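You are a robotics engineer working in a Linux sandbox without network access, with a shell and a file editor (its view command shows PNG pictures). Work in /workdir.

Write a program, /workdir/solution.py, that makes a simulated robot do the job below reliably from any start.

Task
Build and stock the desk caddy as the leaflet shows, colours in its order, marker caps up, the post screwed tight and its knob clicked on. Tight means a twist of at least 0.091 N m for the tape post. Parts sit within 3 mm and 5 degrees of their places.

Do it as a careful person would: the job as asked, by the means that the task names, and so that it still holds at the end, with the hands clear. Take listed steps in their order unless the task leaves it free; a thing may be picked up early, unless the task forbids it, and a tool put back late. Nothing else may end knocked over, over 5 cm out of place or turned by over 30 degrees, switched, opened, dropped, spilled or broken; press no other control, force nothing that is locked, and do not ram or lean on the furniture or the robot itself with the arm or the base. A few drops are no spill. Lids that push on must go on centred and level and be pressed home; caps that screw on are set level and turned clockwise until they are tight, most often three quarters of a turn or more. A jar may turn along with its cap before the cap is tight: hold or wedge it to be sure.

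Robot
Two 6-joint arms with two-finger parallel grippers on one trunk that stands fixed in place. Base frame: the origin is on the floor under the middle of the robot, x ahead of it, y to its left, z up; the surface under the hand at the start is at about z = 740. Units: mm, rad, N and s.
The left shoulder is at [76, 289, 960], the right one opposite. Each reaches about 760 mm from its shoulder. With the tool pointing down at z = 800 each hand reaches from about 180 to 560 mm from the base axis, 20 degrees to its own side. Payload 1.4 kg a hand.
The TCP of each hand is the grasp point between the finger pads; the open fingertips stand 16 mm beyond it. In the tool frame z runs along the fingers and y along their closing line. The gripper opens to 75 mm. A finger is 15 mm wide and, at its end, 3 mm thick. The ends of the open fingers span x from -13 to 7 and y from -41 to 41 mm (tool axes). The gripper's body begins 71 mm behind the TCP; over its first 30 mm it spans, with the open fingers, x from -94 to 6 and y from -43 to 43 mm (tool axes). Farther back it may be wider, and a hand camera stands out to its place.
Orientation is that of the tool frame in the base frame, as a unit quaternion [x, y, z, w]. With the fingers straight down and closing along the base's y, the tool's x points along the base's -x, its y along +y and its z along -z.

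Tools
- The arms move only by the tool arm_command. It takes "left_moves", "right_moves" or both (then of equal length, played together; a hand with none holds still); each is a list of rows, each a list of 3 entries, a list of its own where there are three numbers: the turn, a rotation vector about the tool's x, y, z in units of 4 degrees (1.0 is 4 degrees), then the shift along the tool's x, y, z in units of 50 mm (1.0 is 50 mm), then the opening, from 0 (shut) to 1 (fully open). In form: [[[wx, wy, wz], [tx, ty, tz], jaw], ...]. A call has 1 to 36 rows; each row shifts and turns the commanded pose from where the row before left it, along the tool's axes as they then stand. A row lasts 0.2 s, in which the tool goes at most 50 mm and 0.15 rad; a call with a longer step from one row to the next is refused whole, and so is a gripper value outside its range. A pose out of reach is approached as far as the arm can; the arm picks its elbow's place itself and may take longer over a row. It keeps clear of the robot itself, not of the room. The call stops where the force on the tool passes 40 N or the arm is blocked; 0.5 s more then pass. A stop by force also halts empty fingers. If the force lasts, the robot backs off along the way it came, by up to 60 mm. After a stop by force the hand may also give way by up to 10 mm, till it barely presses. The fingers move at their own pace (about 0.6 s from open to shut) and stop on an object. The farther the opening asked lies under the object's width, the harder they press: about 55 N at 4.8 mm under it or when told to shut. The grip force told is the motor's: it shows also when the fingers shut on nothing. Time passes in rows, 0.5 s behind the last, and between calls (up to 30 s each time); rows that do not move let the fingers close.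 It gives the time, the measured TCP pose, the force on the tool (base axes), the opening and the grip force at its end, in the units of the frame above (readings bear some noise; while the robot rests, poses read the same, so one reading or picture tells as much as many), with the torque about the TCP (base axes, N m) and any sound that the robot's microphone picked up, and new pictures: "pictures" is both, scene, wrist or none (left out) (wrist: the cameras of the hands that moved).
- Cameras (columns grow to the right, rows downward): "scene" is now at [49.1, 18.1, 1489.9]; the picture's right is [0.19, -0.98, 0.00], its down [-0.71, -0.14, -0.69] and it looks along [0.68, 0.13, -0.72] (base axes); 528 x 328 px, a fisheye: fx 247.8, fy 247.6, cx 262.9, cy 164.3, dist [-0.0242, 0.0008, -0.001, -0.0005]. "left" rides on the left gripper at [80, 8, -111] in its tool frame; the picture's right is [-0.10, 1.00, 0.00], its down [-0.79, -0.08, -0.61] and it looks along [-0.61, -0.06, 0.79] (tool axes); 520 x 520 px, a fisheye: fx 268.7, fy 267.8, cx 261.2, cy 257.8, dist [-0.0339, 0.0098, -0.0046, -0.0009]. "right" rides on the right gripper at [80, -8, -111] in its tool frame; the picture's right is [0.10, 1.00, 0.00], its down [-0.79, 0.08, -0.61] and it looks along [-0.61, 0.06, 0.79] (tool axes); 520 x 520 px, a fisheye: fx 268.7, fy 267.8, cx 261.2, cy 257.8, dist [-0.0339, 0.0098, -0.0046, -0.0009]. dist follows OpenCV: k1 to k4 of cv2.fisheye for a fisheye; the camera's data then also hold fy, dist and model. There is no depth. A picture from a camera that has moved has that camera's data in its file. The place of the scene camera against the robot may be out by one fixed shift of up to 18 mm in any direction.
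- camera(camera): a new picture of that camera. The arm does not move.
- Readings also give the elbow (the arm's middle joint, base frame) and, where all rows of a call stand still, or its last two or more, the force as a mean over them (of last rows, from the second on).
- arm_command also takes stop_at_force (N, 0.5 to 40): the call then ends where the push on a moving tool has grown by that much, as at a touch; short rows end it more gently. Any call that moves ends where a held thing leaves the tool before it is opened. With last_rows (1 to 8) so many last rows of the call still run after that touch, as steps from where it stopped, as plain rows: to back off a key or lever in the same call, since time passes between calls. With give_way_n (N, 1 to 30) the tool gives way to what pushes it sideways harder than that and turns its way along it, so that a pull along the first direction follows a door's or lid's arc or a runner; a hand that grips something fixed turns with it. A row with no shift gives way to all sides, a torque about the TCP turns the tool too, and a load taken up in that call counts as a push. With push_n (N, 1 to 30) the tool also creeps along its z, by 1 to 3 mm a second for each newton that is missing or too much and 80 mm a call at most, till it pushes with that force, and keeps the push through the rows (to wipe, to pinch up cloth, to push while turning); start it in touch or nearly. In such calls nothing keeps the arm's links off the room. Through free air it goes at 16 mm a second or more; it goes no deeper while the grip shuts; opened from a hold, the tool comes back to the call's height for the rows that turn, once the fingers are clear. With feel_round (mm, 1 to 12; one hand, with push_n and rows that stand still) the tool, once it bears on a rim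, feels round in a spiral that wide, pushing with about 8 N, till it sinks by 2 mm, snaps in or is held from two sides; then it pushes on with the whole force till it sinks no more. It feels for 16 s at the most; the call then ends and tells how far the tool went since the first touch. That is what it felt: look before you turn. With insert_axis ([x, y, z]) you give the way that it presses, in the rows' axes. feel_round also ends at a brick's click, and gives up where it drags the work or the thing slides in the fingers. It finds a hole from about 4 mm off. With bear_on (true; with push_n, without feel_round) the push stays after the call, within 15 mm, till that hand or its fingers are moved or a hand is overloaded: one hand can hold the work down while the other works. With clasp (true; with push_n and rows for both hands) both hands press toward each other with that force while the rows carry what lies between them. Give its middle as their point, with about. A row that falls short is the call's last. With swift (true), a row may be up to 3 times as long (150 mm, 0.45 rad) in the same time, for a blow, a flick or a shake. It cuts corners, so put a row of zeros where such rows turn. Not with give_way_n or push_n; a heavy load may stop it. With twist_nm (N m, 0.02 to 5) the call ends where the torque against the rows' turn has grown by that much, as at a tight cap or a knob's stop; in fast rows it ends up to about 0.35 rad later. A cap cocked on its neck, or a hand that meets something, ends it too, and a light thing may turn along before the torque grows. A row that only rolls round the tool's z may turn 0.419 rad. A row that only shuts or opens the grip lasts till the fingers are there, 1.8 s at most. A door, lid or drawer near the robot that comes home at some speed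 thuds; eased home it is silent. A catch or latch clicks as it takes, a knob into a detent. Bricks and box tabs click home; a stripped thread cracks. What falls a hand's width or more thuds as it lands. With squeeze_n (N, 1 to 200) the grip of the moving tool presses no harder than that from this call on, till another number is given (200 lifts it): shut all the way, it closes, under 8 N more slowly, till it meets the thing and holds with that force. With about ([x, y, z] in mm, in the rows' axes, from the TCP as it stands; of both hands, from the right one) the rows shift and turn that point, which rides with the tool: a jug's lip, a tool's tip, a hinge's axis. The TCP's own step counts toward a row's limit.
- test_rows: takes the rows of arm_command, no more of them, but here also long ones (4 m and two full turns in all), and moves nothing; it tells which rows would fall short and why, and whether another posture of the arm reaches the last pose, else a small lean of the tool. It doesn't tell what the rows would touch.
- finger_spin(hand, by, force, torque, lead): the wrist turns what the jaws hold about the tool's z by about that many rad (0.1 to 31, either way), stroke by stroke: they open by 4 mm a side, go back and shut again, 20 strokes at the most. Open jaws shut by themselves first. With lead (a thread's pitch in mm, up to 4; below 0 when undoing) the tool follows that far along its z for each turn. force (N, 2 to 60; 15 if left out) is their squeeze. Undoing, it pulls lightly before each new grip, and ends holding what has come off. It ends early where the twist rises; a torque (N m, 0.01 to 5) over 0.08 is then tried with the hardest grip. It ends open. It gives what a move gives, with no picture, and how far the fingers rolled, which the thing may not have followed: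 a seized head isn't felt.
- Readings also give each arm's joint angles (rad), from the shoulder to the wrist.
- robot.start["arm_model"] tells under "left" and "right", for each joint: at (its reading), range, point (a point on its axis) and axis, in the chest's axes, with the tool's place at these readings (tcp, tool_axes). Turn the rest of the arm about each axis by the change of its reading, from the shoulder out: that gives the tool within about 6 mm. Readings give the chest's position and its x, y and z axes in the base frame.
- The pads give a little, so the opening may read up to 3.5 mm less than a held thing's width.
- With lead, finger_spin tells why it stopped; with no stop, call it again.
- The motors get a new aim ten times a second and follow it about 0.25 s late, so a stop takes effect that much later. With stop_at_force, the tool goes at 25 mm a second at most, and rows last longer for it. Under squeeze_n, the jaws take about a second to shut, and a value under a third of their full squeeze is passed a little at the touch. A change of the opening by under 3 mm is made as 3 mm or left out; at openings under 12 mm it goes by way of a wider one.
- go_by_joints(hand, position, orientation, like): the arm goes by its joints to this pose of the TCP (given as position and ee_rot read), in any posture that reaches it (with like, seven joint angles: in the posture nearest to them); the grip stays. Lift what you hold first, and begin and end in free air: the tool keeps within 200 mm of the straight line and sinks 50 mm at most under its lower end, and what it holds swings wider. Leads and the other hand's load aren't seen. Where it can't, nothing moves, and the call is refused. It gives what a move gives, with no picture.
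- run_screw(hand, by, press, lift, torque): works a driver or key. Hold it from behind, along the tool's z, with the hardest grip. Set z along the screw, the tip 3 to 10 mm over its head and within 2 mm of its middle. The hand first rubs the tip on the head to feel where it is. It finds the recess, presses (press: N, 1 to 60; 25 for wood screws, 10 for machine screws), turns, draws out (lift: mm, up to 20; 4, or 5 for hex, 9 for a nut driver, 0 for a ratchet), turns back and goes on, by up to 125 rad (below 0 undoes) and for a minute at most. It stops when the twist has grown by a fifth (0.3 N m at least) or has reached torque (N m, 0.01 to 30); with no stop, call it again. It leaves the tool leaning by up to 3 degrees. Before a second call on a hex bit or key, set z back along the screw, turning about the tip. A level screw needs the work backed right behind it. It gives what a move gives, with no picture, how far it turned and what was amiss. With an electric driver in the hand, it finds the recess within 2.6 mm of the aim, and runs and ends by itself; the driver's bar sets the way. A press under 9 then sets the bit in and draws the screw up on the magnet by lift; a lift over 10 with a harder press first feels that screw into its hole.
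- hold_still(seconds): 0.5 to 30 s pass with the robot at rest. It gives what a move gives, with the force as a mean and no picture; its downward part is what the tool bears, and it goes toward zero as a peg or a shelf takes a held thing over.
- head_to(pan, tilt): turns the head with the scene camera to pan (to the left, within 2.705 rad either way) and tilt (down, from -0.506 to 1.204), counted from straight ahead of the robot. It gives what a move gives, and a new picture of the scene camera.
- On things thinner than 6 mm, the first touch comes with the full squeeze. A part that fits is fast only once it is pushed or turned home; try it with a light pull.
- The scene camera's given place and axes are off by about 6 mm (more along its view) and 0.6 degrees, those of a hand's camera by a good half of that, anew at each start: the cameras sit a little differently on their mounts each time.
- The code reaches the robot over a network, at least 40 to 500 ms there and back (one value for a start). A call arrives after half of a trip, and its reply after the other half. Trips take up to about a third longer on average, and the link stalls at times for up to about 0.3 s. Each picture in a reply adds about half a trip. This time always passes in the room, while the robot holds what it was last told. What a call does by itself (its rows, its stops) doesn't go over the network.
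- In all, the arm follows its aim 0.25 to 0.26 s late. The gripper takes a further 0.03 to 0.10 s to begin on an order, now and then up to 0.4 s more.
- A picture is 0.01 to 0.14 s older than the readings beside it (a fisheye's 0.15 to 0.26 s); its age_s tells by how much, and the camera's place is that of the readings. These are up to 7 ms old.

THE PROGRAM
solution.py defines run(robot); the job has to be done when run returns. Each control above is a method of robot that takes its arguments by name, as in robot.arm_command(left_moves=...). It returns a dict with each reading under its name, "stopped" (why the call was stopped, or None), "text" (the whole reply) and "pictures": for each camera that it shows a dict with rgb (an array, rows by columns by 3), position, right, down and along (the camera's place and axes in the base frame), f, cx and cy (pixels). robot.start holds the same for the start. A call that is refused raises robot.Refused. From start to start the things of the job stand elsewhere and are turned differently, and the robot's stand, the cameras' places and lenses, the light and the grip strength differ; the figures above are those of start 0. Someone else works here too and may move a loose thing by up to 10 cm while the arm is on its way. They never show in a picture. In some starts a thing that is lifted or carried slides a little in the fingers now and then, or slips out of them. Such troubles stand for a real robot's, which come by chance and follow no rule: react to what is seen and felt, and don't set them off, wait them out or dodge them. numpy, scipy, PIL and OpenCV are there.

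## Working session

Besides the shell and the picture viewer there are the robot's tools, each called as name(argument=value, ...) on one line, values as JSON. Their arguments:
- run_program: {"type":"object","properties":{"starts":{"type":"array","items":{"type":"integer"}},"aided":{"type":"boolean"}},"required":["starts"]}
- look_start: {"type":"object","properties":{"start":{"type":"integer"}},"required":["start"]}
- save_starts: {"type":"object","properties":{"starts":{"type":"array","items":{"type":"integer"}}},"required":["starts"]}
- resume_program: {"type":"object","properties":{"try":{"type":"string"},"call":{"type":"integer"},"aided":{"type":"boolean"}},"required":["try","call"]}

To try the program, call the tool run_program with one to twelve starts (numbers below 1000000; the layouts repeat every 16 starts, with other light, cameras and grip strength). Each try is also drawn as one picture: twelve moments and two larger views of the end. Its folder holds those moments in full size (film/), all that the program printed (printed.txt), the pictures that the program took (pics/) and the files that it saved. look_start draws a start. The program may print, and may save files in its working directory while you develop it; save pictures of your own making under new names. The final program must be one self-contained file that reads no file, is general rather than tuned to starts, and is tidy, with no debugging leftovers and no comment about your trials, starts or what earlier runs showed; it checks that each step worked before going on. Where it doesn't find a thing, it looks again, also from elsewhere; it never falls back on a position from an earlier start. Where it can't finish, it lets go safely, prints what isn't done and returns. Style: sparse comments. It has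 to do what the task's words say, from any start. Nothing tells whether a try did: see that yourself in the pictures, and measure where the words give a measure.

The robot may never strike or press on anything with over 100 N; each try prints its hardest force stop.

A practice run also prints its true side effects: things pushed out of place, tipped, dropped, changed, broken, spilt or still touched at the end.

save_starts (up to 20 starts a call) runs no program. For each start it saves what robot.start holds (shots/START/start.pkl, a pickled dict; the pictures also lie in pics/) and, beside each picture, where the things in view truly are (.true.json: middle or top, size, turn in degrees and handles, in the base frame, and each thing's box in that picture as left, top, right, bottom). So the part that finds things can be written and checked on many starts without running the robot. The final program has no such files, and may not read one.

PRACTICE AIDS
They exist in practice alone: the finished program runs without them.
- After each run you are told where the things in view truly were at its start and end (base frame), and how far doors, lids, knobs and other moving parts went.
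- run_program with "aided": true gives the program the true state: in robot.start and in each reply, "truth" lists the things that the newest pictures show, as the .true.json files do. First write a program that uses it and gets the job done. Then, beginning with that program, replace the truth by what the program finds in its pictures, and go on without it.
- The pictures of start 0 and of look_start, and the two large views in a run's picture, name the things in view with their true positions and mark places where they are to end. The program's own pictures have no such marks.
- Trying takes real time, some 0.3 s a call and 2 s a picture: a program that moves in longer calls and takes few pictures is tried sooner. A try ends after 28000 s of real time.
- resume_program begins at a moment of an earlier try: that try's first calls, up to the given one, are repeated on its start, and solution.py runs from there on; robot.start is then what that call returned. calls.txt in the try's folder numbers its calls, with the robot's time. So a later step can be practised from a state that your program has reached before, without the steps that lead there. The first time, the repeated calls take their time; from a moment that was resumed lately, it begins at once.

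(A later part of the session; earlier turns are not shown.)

View /workdir/tmp/a.png

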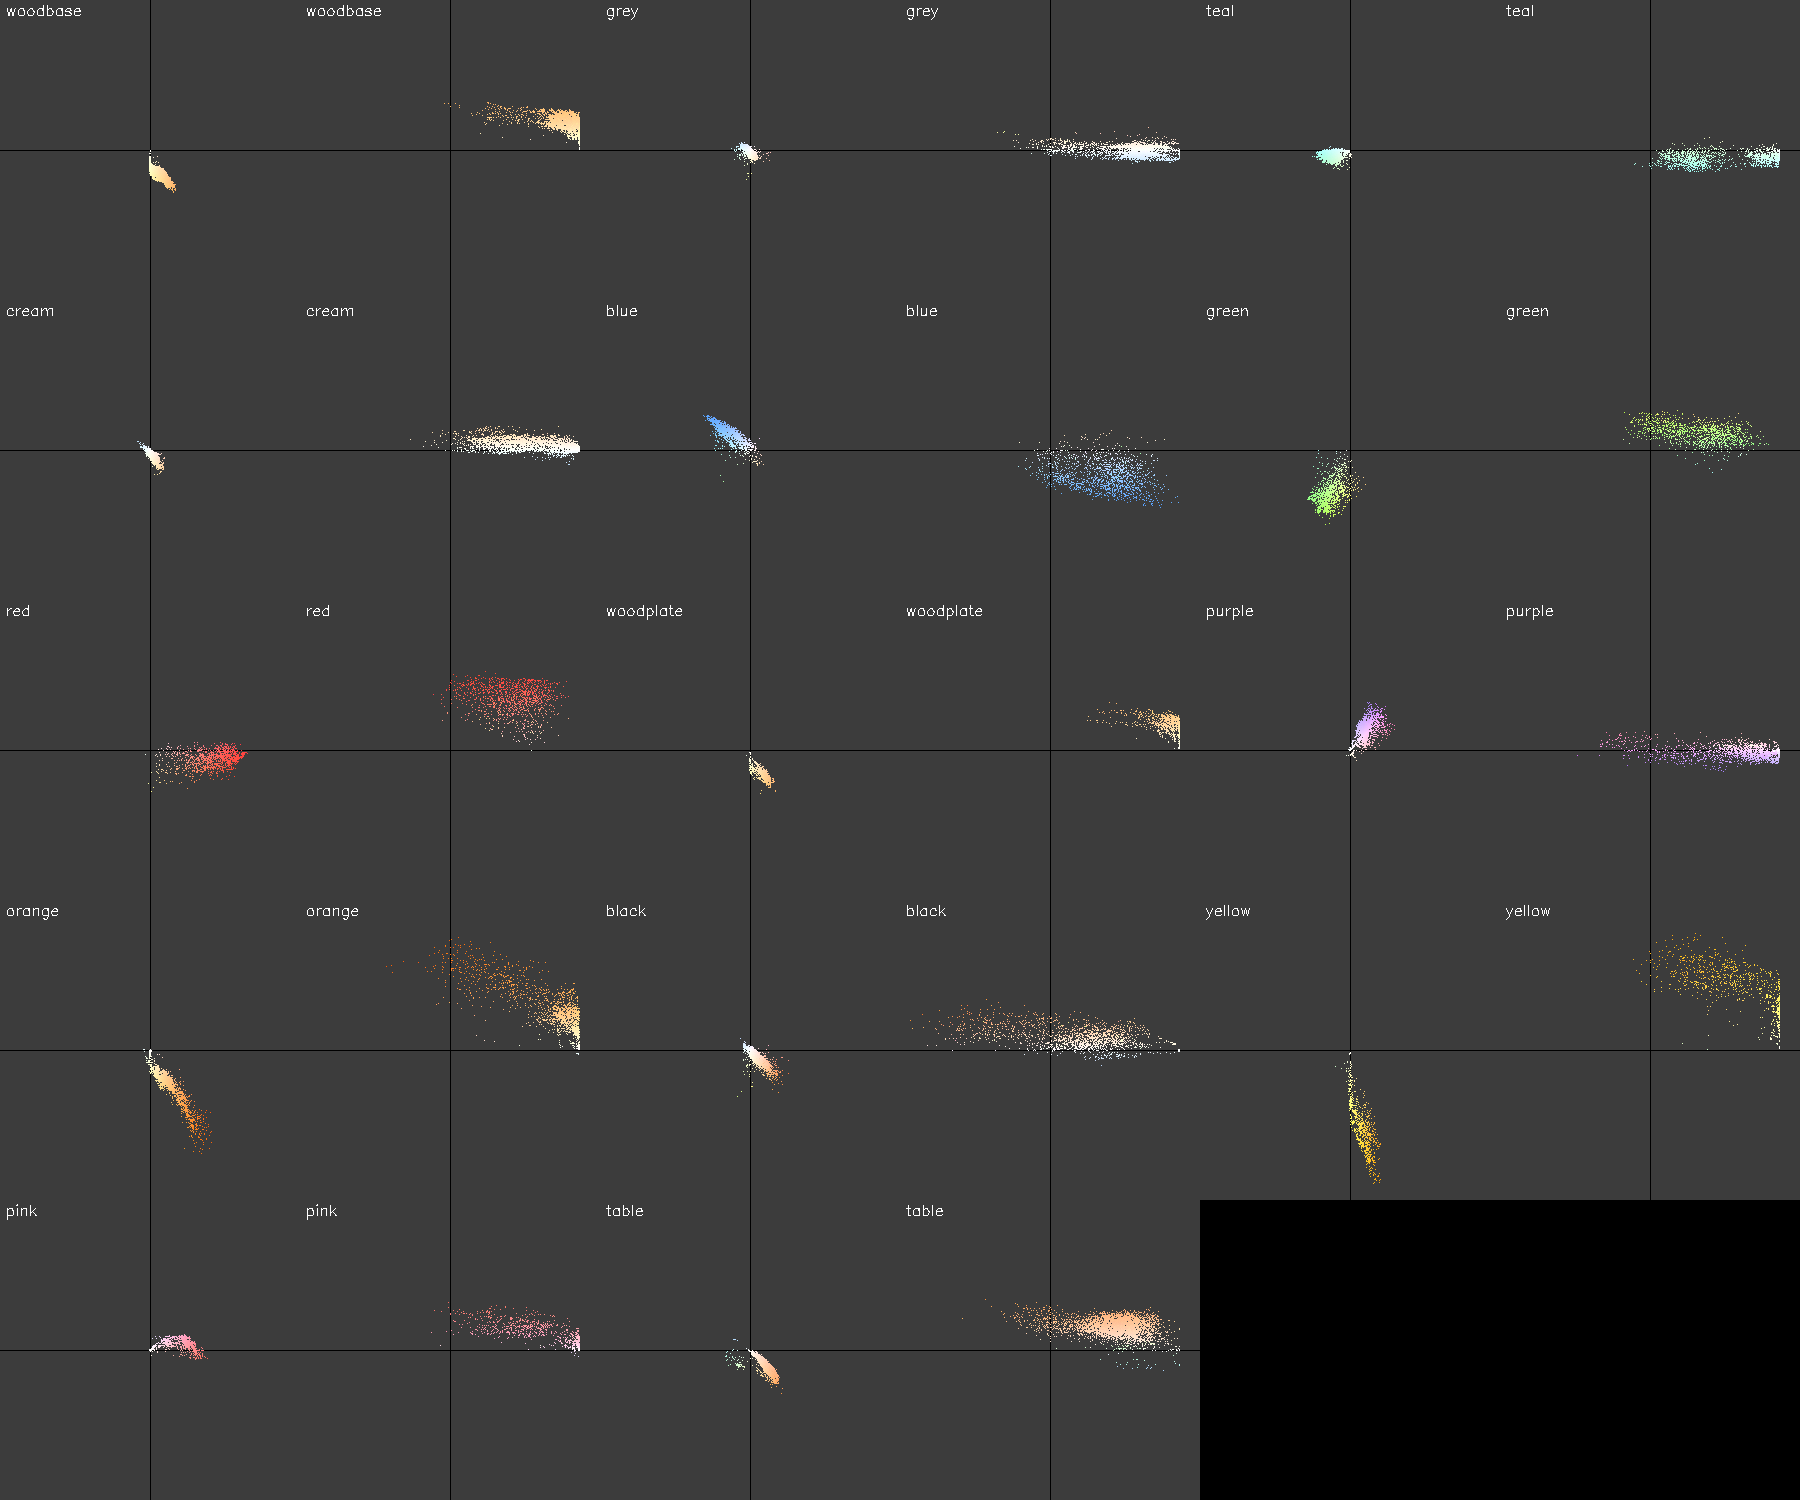

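```bash
cd /workdir; ls; ls dev dev/src runs; wc -l dev/src/*.py dev/lib.py
```

```text
dev
pics
runs
shots
solution.py
start0
tmp
dev:
__pycache__
ba.py
dv.py
explib.py
f1.py
k2.py
k3.py
k4.py
kfit.py
kin.py
lib.py
m1.py
m2.py
m3.py
old_geom.py
plot.py
shp.py
src
t1.py
t2.py
t3.py
util.py

dev/src:
a_geom.py
b_parts.py
c_kin.py
d_picture.py
e_world.py
f_arm.py

runs:
002_start6
003_start6
004_start6
005_start22
005_start6
006_start6
007_start6
008_start0
008_start6
009_start0
010_start16
010_start17
010_start18
010_start19
010_start20
010_start21
010_start23
010_start24
010_start25
010_start26
010_start27
010_start28
011_start22
011_start29
011_start30
011_start31
  248 dev/src/a_geom.py
  148 dev/src/b_parts.py
   66 dev/src/c_kin.py
  120 dev/src/d_picture.py
  340 dev/src/e_world.py
  107 dev/src/f_arm.py
   26 dev/lib.py
 1055 total
```

```bash
cd /workdir/dev; cat src/a_geom.py src/b_parts.py src/c_kin.py
```

```text
"""Builds and stocks the desk caddy. Units: mm, rad, N."""
from collections import namedtuple
from functools import cache, cached_property
from itertools import permutations, product

import cv2
import numpy as np
from scipy.linalg import block_diag
from scipy.spatial import ConvexHull
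from scipy.spatial.transform import Rotation

# ---------------------------------------------------------------- geometry

X, Y, Z = np.eye(3)
DEG = np.pi / 180


def rot(axis, angle):
    return cv2.Rodrigues(np.asarray(axis, float) * angle)[0]


def rotvec(R):
    return Rotation.from_matrix(R).as_rotvec()


def frame(p=(0, 0, 0), R=None):
    T = np.eye(4)
    T[:3, 3] = p
    if R is not None:
        T[:3, :3] = R
    return T


def flat(x, y, z, yaw=0.0):
    return frame((x, y, z), rot(Z, yaw))


def inverse(T):
    out = np.array(T)
    out[..., :3, :3] = np.swapaxes(T[..., :3, :3], -1, -2)
    out[..., :3, 3:] = -out[..., :3, :3] @ T[..., :3, 3:]
    return out


def apply(T, P):
    """Points moved by one frame, or by each of several."""
    return np.asarray(P, float) @ np.swapaxes(T[..., :3, :3], -1, -2) + (T[:3, 3] if T.ndim == 2 else T[..., None, :3, 3])


def motion(v):
    """The rigid motion with shift v[:3] and rotation vector v[3:]."""
    return frame(v[:3], rot(v[3:], 1.0))


def twist(T):
    return np.r_[T[:3, 3], rotvec(T[:3, :3])]


def adjoint(T):
    """Turns a small motion in the frame's own axes into one about the origin."""
    R = T[:3, :3]
    return np.block([[R, np.cross(T[:3, 3], R.T).T], [np.zeros((3, 3)), R]])


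def shifted(T, d):
    out = np.array(T)
    out[..., :3, 3] += d
    return out


def turned(T, w, about):
    R = rot(w, 1.0)
    return frame(about + R @ (T[:3, 3] - about), R @ T[:3, :3])


def blend(A, B, t):
    w = rotvec(A[:3, :3].T @ B[:3, :3])
    return frame(A[:3, 3] + t * (B[:3, 3] - A[:3, 3]), A[:3, :3] @ rot(w, t))


def yaw_of(T):
    return np.arctan2(T[1, 0], T[0, 0])


def wrap(a, period=2 * np.pi):
    return (a + period / 2) % period - period / 2


def norm(v):
    return np.linalg.norm(v, axis=-1)


def unit(v):
    v = np.asarray(v, float)
    return v / np.maximum(norm(v), 1e-9)[..., None]


def angle_between(a, b):
    return np.arccos(np.clip(unit(a) @ unit(b), -1, 1))


def corners(lo, hi):
    return np.array(list(product(*zip(lo, hi))), float)


def grid(*axes):
    return np.array(list(product(*axes)), float)


def rectangle(lo, hi):
    return [(lo[0], lo[1]), (hi[0], lo[1]), (hi[0], hi[1]), (lo[0], hi[1])]


def spokes(n):
    a = np.arange(n) * 2 * np.pi / n
    return np.c_[np.cos(a), np.sin(a), 0 * a]


def rod(a, b, radius):
    """Points round the two ends of a cylinder."""
    u = unit(np.cross(np.subtract(b, a), (0.3, 0.5, 0.8)))
    rim = radius * spokes(10)[:, :2] @ [u, unit(np.cross(np.subtract(b, a), u))]
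    return np.r_[a + rim, b + rim]


class Solid:
    """A convex body."""

    def __init__(self, points):
        hull = ConvexHull(points)
        self.points = np.asarray(points, float)[hull.vertices]
        self.facets = hull.points[hull.simplices]
        planes = np.unique(hull.equations.round(4), axis=0)
        self.normals, self.offsets = planes[:, :3], planes[:, 3]
        self.centre = (self.points.min(0) + self.points.max(0)) / 2
        self.radius = norm(self.points - self.centre).max()

    def distance(self, P):
        """A lower bound of the distance of points, negative inside."""
        return (P @ self.normals.T + self.offsets).max(-1)

    def hides(self, eye, P, grow):
        a = self.normals @ eye + self.offsets - grow
        d = (P - eye) @ self.normals.T
        t = -a / np.where(np.abs(d) < 1e-9, 1e-9, d)
        enter = np.where(d < 0, t, 0).max(-1)
        leave = np.where(d >= 0, t, 1).min(-1)
        return enter < np.minimum(leave, 1)

    def skin(self, step):
        """Points all over the surface, about a step apart."""
        P = [self.points]
        for facet in self.facets:
            n = int(norm(facet - np.roll(facet, 1, 0)).max() / step * 2) + 1
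            w = np.argwhere(np.add.outer(range(n + 1), range(n + 1)) <= n) / n
            P.append(facet[0] + w @ (facet[1:] - facet[0]))
        P = np.concatenate(P)
        first = np.unique(np.round(P / step), axis=0, return_index=True)[1]
        return P[np.union1d(first, np.arange(len(self.points)))]


class Shape:
    """A part as its sharp edges, its curved faces, spots of its colour and the convex bodies that fill it."""

    def __init__(self):
        self.edges = np.zeros((0, 4, 3))
        self.curved = np.zeros((0, 2, 3))
        self.spots = np.zeros((0, 2, 3))
        self.solids = []

    def line(self, a, b, n1, n2, step=2.5):
        a, b = np.asarray(a, float), np.asarray(b, float)
        n = max(1, int(norm(b - a) / step))
        rows = np.tile(np.array([a, unit(b - a), n1, n2], float), (n, 1, 1))
        rows[:, 0] += np.outer((np.arange(n) + 0.5) / n, b - a)
        self.edges = np.concatenate([self.edges, rows])
        return self

    def prism(self, outline, lo, hi, axes=(X, Y, Z), hole=False):
        """Edges of a counter-clockwise outline in the first two axes, drawn out along the third."""
        u, v, w = axes
        P = np.array([a * u + b * v for a, b in outline])
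        out = [np.cross(unit(b - a), np.cross(u, v)) for a, b in zip(P, np.roll(P, -1, 0))]
        for i, (a, b) in enumerate(zip(P, np.roll(P, -1, 0))):
            self.line(a + hi * w, b + hi * w, w, -out[i] if hole else out[i])
            if not hole:
                self.line(a + lo * w, b + lo * w, -w, out[i])
                if out[i] @ out[i - 1] < 0.8:
                    self.line(a + lo * w, a + hi * w, out[i], out[i - 1])
        return self

    def fill(self, points):
        self.solids.append(Solid(points))
        return self

    def box(self, lo, hi):
        return self.prism(rectangle(lo, hi), lo[2], hi[2]).fill(corners(lo, hi))

    def circle(self, radius, z, up, x=0.0, hole=False):
        out = spokes(max(12, int(3 * radius)))
        rows = np.stack([radius * out + (x, 0, z), np.cross(Z, out), 0 * out + up * Z, -out if hole else out], 1)
        self.edges = np.concatenate([self.edges, rows])
        return self

    def lathe(self, profile, x=0.0):
        """A convex round body from its rising profile of radius and height."""
        profile, out = np.array(profile, float), spokes(48)
        for a, b in zip(profile, profile[1:]):
            n, (dr, dz) = max(1, int(norm(b - a) / 2.2)), unit(b - a)
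            for t in (np.arange(n) + 0.5) / n:
                r, z = a + t * (b - a)
                self.curved = np.concatenate([self.curved, np.stack([r * out + (x, 0, z), dz * out - dr * Z], 1)])
        return self.fill(np.concatenate([r * spokes(16) + (x, 0, z) for r, z in profile]))

    def cylinder(self, radius, lo, hi):
        return self.lathe([(radius, lo), (radius, hi)]).circle(radius, lo, -1).circle(radius, hi, 1)

    def paint(self, P, normals):
        self.spots = np.concatenate([self.spots, np.stack([P, 0 * P + normals], 1)])
        return self

    def contour(self, eye):
        """Points and directions of the outlines that face an eye."""
        facing = np.einsum("nkj,nj->nk", self.edges[:, 2:], unit(eye - self.edges[:, 0]))
        sharp = self.edges[facing.max(1) > 0.03]
        sight = unit(eye - self.curved[:, 0])
        grazing = np.abs((self.curved[:, 1] * sight).sum(1)) < 0.066
        along = np.cross(self.curved[grazing, 1], sight[grazing])
        return np.r_[sharp[:, 0], self.curved[grazing, 0]], np.r_[sharp[:, 1], along]

    def facing_spots(self, eye):
        return self.spots[(unit(eye - self.spots[:, 0]) * self.spots[:, 1]).sum(1) > 0.25, 0]

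    @cached_property
    def points(self):
        return np.concatenate([solid.points for solid in self.solids])

    @cached_property
    def skin(self):
        return np.concatenate([solid.skin(6.0) for solid in self.solids])

    @cached_property
    def centre(self):
        return (self.points.min(0) + self.points.max(0)) / 2

    @cached_property
    def radius(self):
        return norm(self.points - self.centre).max()
# ---------------------------------------------------------------- parts

TABLE = 740.0
BASE_TOP, GROOVE_FLOOR, GROOVE_X, GROOVE_Y, STUD_X = 13.5, 7.5, -37.3, 25.0, 106.5
WALL_TOP, SLOTS = 56.8, (-81.7, -52.6, -23.6, 81.7)
HOLES = (-32.0, 0.0, 32.0)
RACK_FLOOR = 4.0
POST_RADIUS, POST_LENGTH = 12.8, 63.0
ROLL_HEIGHT = 15.0
LEAFLET_SIZE, LEAFLET_LEAN = (427.0, 304.0), 29.5 * DEG
ROLL_COLOURS = ("purple", "orange", "black", "white")
MEMO_COLOURS = ("yellow", "pink")
MARKER_COLOURS = ("red", "blue", "green")
UPRIGHT = (X, Z, -Y)


def base_shape():
    shape = Shape().box((-141, -48, 0), (141, 48, BASE_TOP))
    for y in (-GROOVE_Y, GROOVE_Y):
        shape.prism(rectangle((GROOVE_X - 94.1, y - 3.1), (GROOVE_X + 94.1, y + 3.1)), 0, BASE_TOP, hole=True)
    shape.lathe([(3, BASE_TOP), (3, 23), (0.8, 26)], STUD_X)
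    return shape.paint(grid(np.linspace(-132, 132, 12), (-40, -10, 10, 40), [BASE_TOP]), Z)


def long_wall_shape():
    outline, top = [(-93.5, 0), (93.5, 0), (93.5, WALL_TOP)], WALL_TOP
    for x in SLOTS[::-1]:
        outline += [(x + 4.5, top), (x + 3, top - 1.5), (x + 3, 31.6), (x - 3, 31.6), (x - 3, top - 1.5), (x - 4.5, top)]
    shape = Shape().prism(outline + [(-93.5, top)], -2.5, 2.5, UPRIGHT).fill(corners((-93.5, -2.5, 0), (93.5, 2.5, 31.6)))
    for a, b in zip((-96.5,) + SLOTS, SLOTS + (96.5,)):
        shape.fill(corners((a + 3, -2.5, 30), (b - 3, 2.5, top)))
    for side in (-1, 1):
        shape.paint(grid((-88, -67, -38, -8, 15, 40, 67, 88), [2.5 * side], (22, 45)), side * Y)
    return shape.paint(grid((-67, -38, -8, 15, 40, 67), [0], [top]), Z)


def cross_wall_shape():
    arch = [(39 * np.cos(a), 51.4 + 14.4 * np.sin(a)) for a in np.linspace(0, np.pi, 19)]
    outline = [(-39, 0)]
    for x in (-GROOVE_Y, GROOVE_Y):
        outline += [(x - 3.05, 0), (x - 3.05, 26), (x + 3.05, 26), (x + 3.05, 0)]
    shape = Shape().prism(outline + [(39, 0)] + arch, -2.5, 2.5, UPRIGHT)
    shape.fill([(x, y, z) for x, z in arch[::2] + [(-39, 26), (39, 26)] for y in (-2.5, 2.5)])
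    for a, b in ((-39, -28.05), (-21.95, 21.95), (28.05, 39)):
        shape.fill(corners((a, -2.5, 0), (b, 2.5, 28)))
    for side in (-1, 1):
        shape.paint(grid((-30, -10, 10, 30), [2.5 * side], (36, 52)), side * Y)
    return shape.paint(np.array([(x, 0, z) for x, z in arch[5:14:2]]), Z)


def rack_shape(x, y, z):
    shape = Shape().box((-x, -y, 0), (x, y, z))
    top = np.r_[grid(np.linspace(5 - x, x - 5, 6), (5 - y, y - 5), [z]), grid((5 - x, x - 5), np.linspace(5 - y, y - 5, 5), [z])]
    return shape.paint(top, Z)


def plate_shape():
    shape = Shape().box((-49.5, -27.7, 6.3), (49.5, 27.7, 16)).fill(corners((-46, -20, 0), (46, 20, 7)))
    for x in HOLES:
        shape.circle(7.2, 16, 1, x, hole=True)
    return shape.paint(np.r_[grid((-43, -21, 0, 21, 43), (-21, 21), [16]), grid((-16, 16), [0], [16])], Z)


def post_shape():
    r, h = POST_RADIUS, POST_LENGTH
    shape = Shape().lathe([(r - 1, 0), (r, 1), (r, h - 3), (r - 3, h)]).circle(r - 1, 0, -1).lathe([(3.5, h), (3.5, h + 7)])
    for z in (8, 24, 40, 54):
        shape.paint(r * spokes(10) + z * Z, spokes(10))
    return shape


def knob_shape():
    dome = [(17 * np.cos(a), 12 + 12 * np.sin(a)) for a in np.linspace(-0.9, 1.3, 18)]
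    shape = Shape().lathe(dome)
    return shape.paint(8 * spokes(8) + 22 * Z, Z).paint(17 * spokes(8) + 12 * Z, spokes(8))


def roll_shape():
    shape = Shape().cylinder(21, 0, ROLL_HEIGHT).circle(14.4, ROLL_HEIGHT, 1, hole=True)
    return shape.paint(18.8 * spokes(16) + ROLL_HEIGHT * Z, Z).paint(21 * spokes(16) + 7.5 * Z, spokes(16))


def memo_shape():
    shape = Shape().box((-10.35, -20.8, 0), (10.35, 20.8, 77.8)).paint(grid((-5, 5), (-15, 0, 15), [77.8]), Z)
    for side in (-1, 1):
        shape.paint(grid([10.35 * side], (-14, 14), (10, 40, 68)), side * X)
        shape.paint(grid([0], [20.8 * side], (10, 40, 68)), side * Y)
    return shape


def marker_shape():
    shape = Shape().lathe([(5.5, 0), (6.7, 1.5), (6.7, 82)]).lathe([(7, 82), (7, 120), (5.5, 122.5)])
    for z in (60, 92, 102, 112):
        shape.paint(7 * spokes(10) + z * Z, spokes(10))
    return shape


def leaflet_shape():
    (w, h), (across, up, out) = LEAFLET_SIZE, LEAFLET_PLANE[:3, :3].T
    shape = Shape().prism(rectangle((-w / 2, 0), (w / 2, h)), -0.1, 0, (across, up, out))
    shape.fill(apply(LEAFLET_PLANE, corners((-w / 2, 0, -3), (w / 2, h, 0))))
    return shape.paint(apply(LEAFLET_PLANE, grid(np.linspace(5 - w / 2, w / 2 - 5, 9), np.linspace(5, h - 5, 6), [0])), out)


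def finger_shape(side):
    """One finger of the shut hand, in the tool's axes."""
    inner, outer = [(5, 0, 16), (5, 0, -2), (5, 3.8, -53)], [(5, 2.4, 16), (5, 8.2, -6), (5, 24.2, -48)]
    back = [(-3, 0, 16), (-13, 0, 4), (-34, 1.6, -24)]
    inner, outer, back = (np.array(P, float) * (1, side, 1) for P in (inner, outer, back))
    shape = Shape()
    for P, normal in ((outer, side * Y), (back, -side * Y), (inner, -side * Y)):
        for a, b in zip(P, P[1:]):
            shape.line(a, b, normal, normal if P is back else X)
    shape.line(inner[0], outer[0], X, X, 1.0)
    shape.fill(np.r_[inner[:2], outer[:2], back[:2], np.array([(-3, 2.4, 16), (-20, 0, -6), (-20, 6, -6)]) * (1, side, 1)])
    root = [(5, 0, -2), (5, 8.2, -6), (-20, 0, -6), (-20, 6, -6), (5, 4, -60), (5, 25.5, -60), (5, 24.2, -48), (-62, 4, -60),
            (-62, 25.5, -60), (-56, 4, -50), (-56, 12, -50)]
    shape.fill(np.array(root) * (1, side, 1))
    return shape.fill(corners((-96, 3 * side, -72), (5, 26 * side, -55)))


def palm_shape():
    shape = Shape().fill(corners((-96, -44, -84), (7, 44, -61))).fill(rod((-44, 0, -80), (-44, 0, -200), 32))
    return shape.fill(corners((-96, -18, -104), (-70, 18, -80)))


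LEAFLET_PLANE = frame(R=rot(Y, LEAFLET_LEAN) @ np.array([-Y, Z, -X]).T)
SHAPES = {
    "base": base_shape(), "long wall": long_wall_shape(), "cross wall": cross_wall_shape(), "plate": plate_shape(),
    "post": post_shape(), "knob": knob_shape(), "roll": roll_shape(), "memo": memo_shape(), "marker": marker_shape(),
    "long rack": rack_shape(103, 38, 15.3), "cross rack": rack_shape(48.2, 74.2, 15), "marker rack": rack_shape(69.5, 21.8, 34.3),
    "leaflet": leaflet_shape(), "left finger": finger_shape(-1), "right finger": finger_shape(1), "palm": palm_shape(),
}


def resting(kind, up, period):
    """The pose of a part that rests on the table at the origin with one of its axes up, and the turns to try."""
    shape = SHAPES[kind]
    R = np.eye(3) if up[2] > 0.5 else rot(X, np.pi) if up[2] < -0.5 else rot(np.cross(up, Z), np.pi / 2)
    place = -R @ shape.centre * (1, 1, 0) + (TABLE - (shape.points @ R[2]).min()) * Z
    return frame(place, R), np.arange(0, period + 1e-6, (6 if shape.radius > 80 else 12) * DEG)


USUAL_RESTS = {
    "leaflet": [(frame((0, 0, TABLE)), np.arange(-30, 31, 5) * DEG)], "base": [resting("base", Z, 2 * np.pi)],
    "post": [resting("post", X, 2 * np.pi), resting("post", Z, 0)], "knob": [resting("knob", Z, 0)], "roll": [resting("roll", Z, 0)],
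    **{kind: [resting(kind, Z, np.pi)] for kind in ("long rack", "cross rack", "marker rack", "plate", "memo")},
}
# ---------------------------------------------------------------- arm geometry

DOWN = np.diag([-1.0, 1.0, -1.0])
JOINT_LOW = np.array([-2.583, -1.536, 0.035, -1.536, 0.035, -2.059])
JOINT_HIGH = np.array([3.019, 2.059, 3.054, 1.536, 3.107, 2.059])
UPPER_ARM, FOREARM, WRIST_LINK, HAND = 264.0, np.array([-60.0, 0, 245]), 74.0, np.array([44.0, 0, 166.3])
FULL_STRETCH = UPPER_ARM + norm(FOREARM)


def spin(axis, angles):
    """Rotations about a base axis (0, 1 or 2), for any number of angles."""
    R = np.zeros(np.shape(angles) + (3, 3))
    i, j = (axis + 1) % 3, (axis + 2) % 3
    R[..., axis, axis] = 1
    R[..., i, i] = R[..., j, j] = np.cos(angles)
    R[..., j, i] = np.sin(angles)
    R[..., i, j] = -R[..., j, i]
    return R


def shoulder(side):
    return np.array([60.0, 300.0 * side, 960.0])


def linkage(side, q):
    """The tool's pose, and a point and the direction of each joint's axis; side is 1 on the left, -1 on the right."""
    R1 = spin(2, -side * q[..., 0])
    R2 = R1 @ spin(1, q[..., 1])
    R3 = R2 @ spin(1, q[..., 2])
    R4 = R3 @ spin(1, q[..., 3])
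    R5 = R4 @ spin(0, -side * q[..., 4])
    R = R5 @ spin(1, q[..., 5]) @ spin(0, side * np.pi / 2)
    steps = [0 * R1[..., 0] + shoulder(side), 20 * R1[..., 0], UPPER_ARM * R2[..., 2], R3 @ FOREARM, WRIST_LINK * R4[..., 2]]
    points = np.cumsum(np.stack(steps + [0 * steps[0]], -2), -2)
    axes = np.stack([-side * R1[..., 2], R1[..., 1], R1[..., 1], R1[..., 1], -side * R4[..., 0], R5[..., 1]], -2)
    T = np.zeros(R.shape[:-2] + (4, 4))
    T[..., :3, :3], T[..., :3, 3], T[..., 3, 3] = R, points[..., 5, :] + R @ HAND, 1
    return T, points, axes


def joints_for(side, T):
    """The joint angles for a pose of the tool, and how much farther the arm could stretch."""
    R = T[..., :3, :3]
    x, y, z = np.moveaxis(T[..., :3, 3] - R @ HAND - shoulder(side), -1, 0)
    heading = np.arctan2(y, x)
    M = spin(2, -heading) @ R
    pitch = np.arctan2(M[..., 0, 2], M[..., 2, 2]) % (2 * np.pi)
    q5 = np.arccos(np.clip(-side * M[..., 1, 2], -1, 1))
    N = spin(0, side * q5) @ spin(1, -pitch) @ M @ spin(0, -side * np.pi / 2)
    out, up = np.hypot(x, y) - 20 - WRIST_LINK * np.sin(pitch), z - WRIST_LINK * np.cos(pitch)
    span, fore = np.hypot(out, up), norm(FOREARM)
    bend = np.arccos(np.clip((span ** 2 - UPPER_ARM ** 2 - fore ** 2) / (2 * UPPER_ARM * fore), -1, 1))
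    q2 = np.arctan2(out, up) - np.arctan2(fore * np.sin(bend), UPPER_ARM + fore * np.cos(bend))
    q3 = bend + np.arctan2(-FOREARM[0], FOREARM[2])
    q = np.stack([-side * heading, q2, q3, pitch - q2 - q3, q5, np.arctan2(N[..., 0, 2], N[..., 0, 0])], -1)
    return q, FULL_STRETCH - span


def joint_loads(side, q):
    """Rough torques of the arm's own weight, in N m."""
    T, P, axes = linkage(side, q)
    centres = [(P[..., 1, :] + P[..., 2, :]) / 2, (P[..., 2, :] + P[..., 3, :]) / 2, (P[..., 3, :] + P[..., 4, :]) / 2,
               P[..., 4, :], P[..., 4, :] + T[..., :3, :3] @ (5, 0, 70)]
    levers = axes[..., 1:2] * X - axes[..., :1] * Y
    return sum(0.00981 * mass * ((centre[..., None, :] - P) * levers).sum(-1) * (np.arange(6) < i + 2)
               for i, (centre, mass) in enumerate(zip(centres, (1.3, 1.0, 0.45, 0.4, 0.7))))
```

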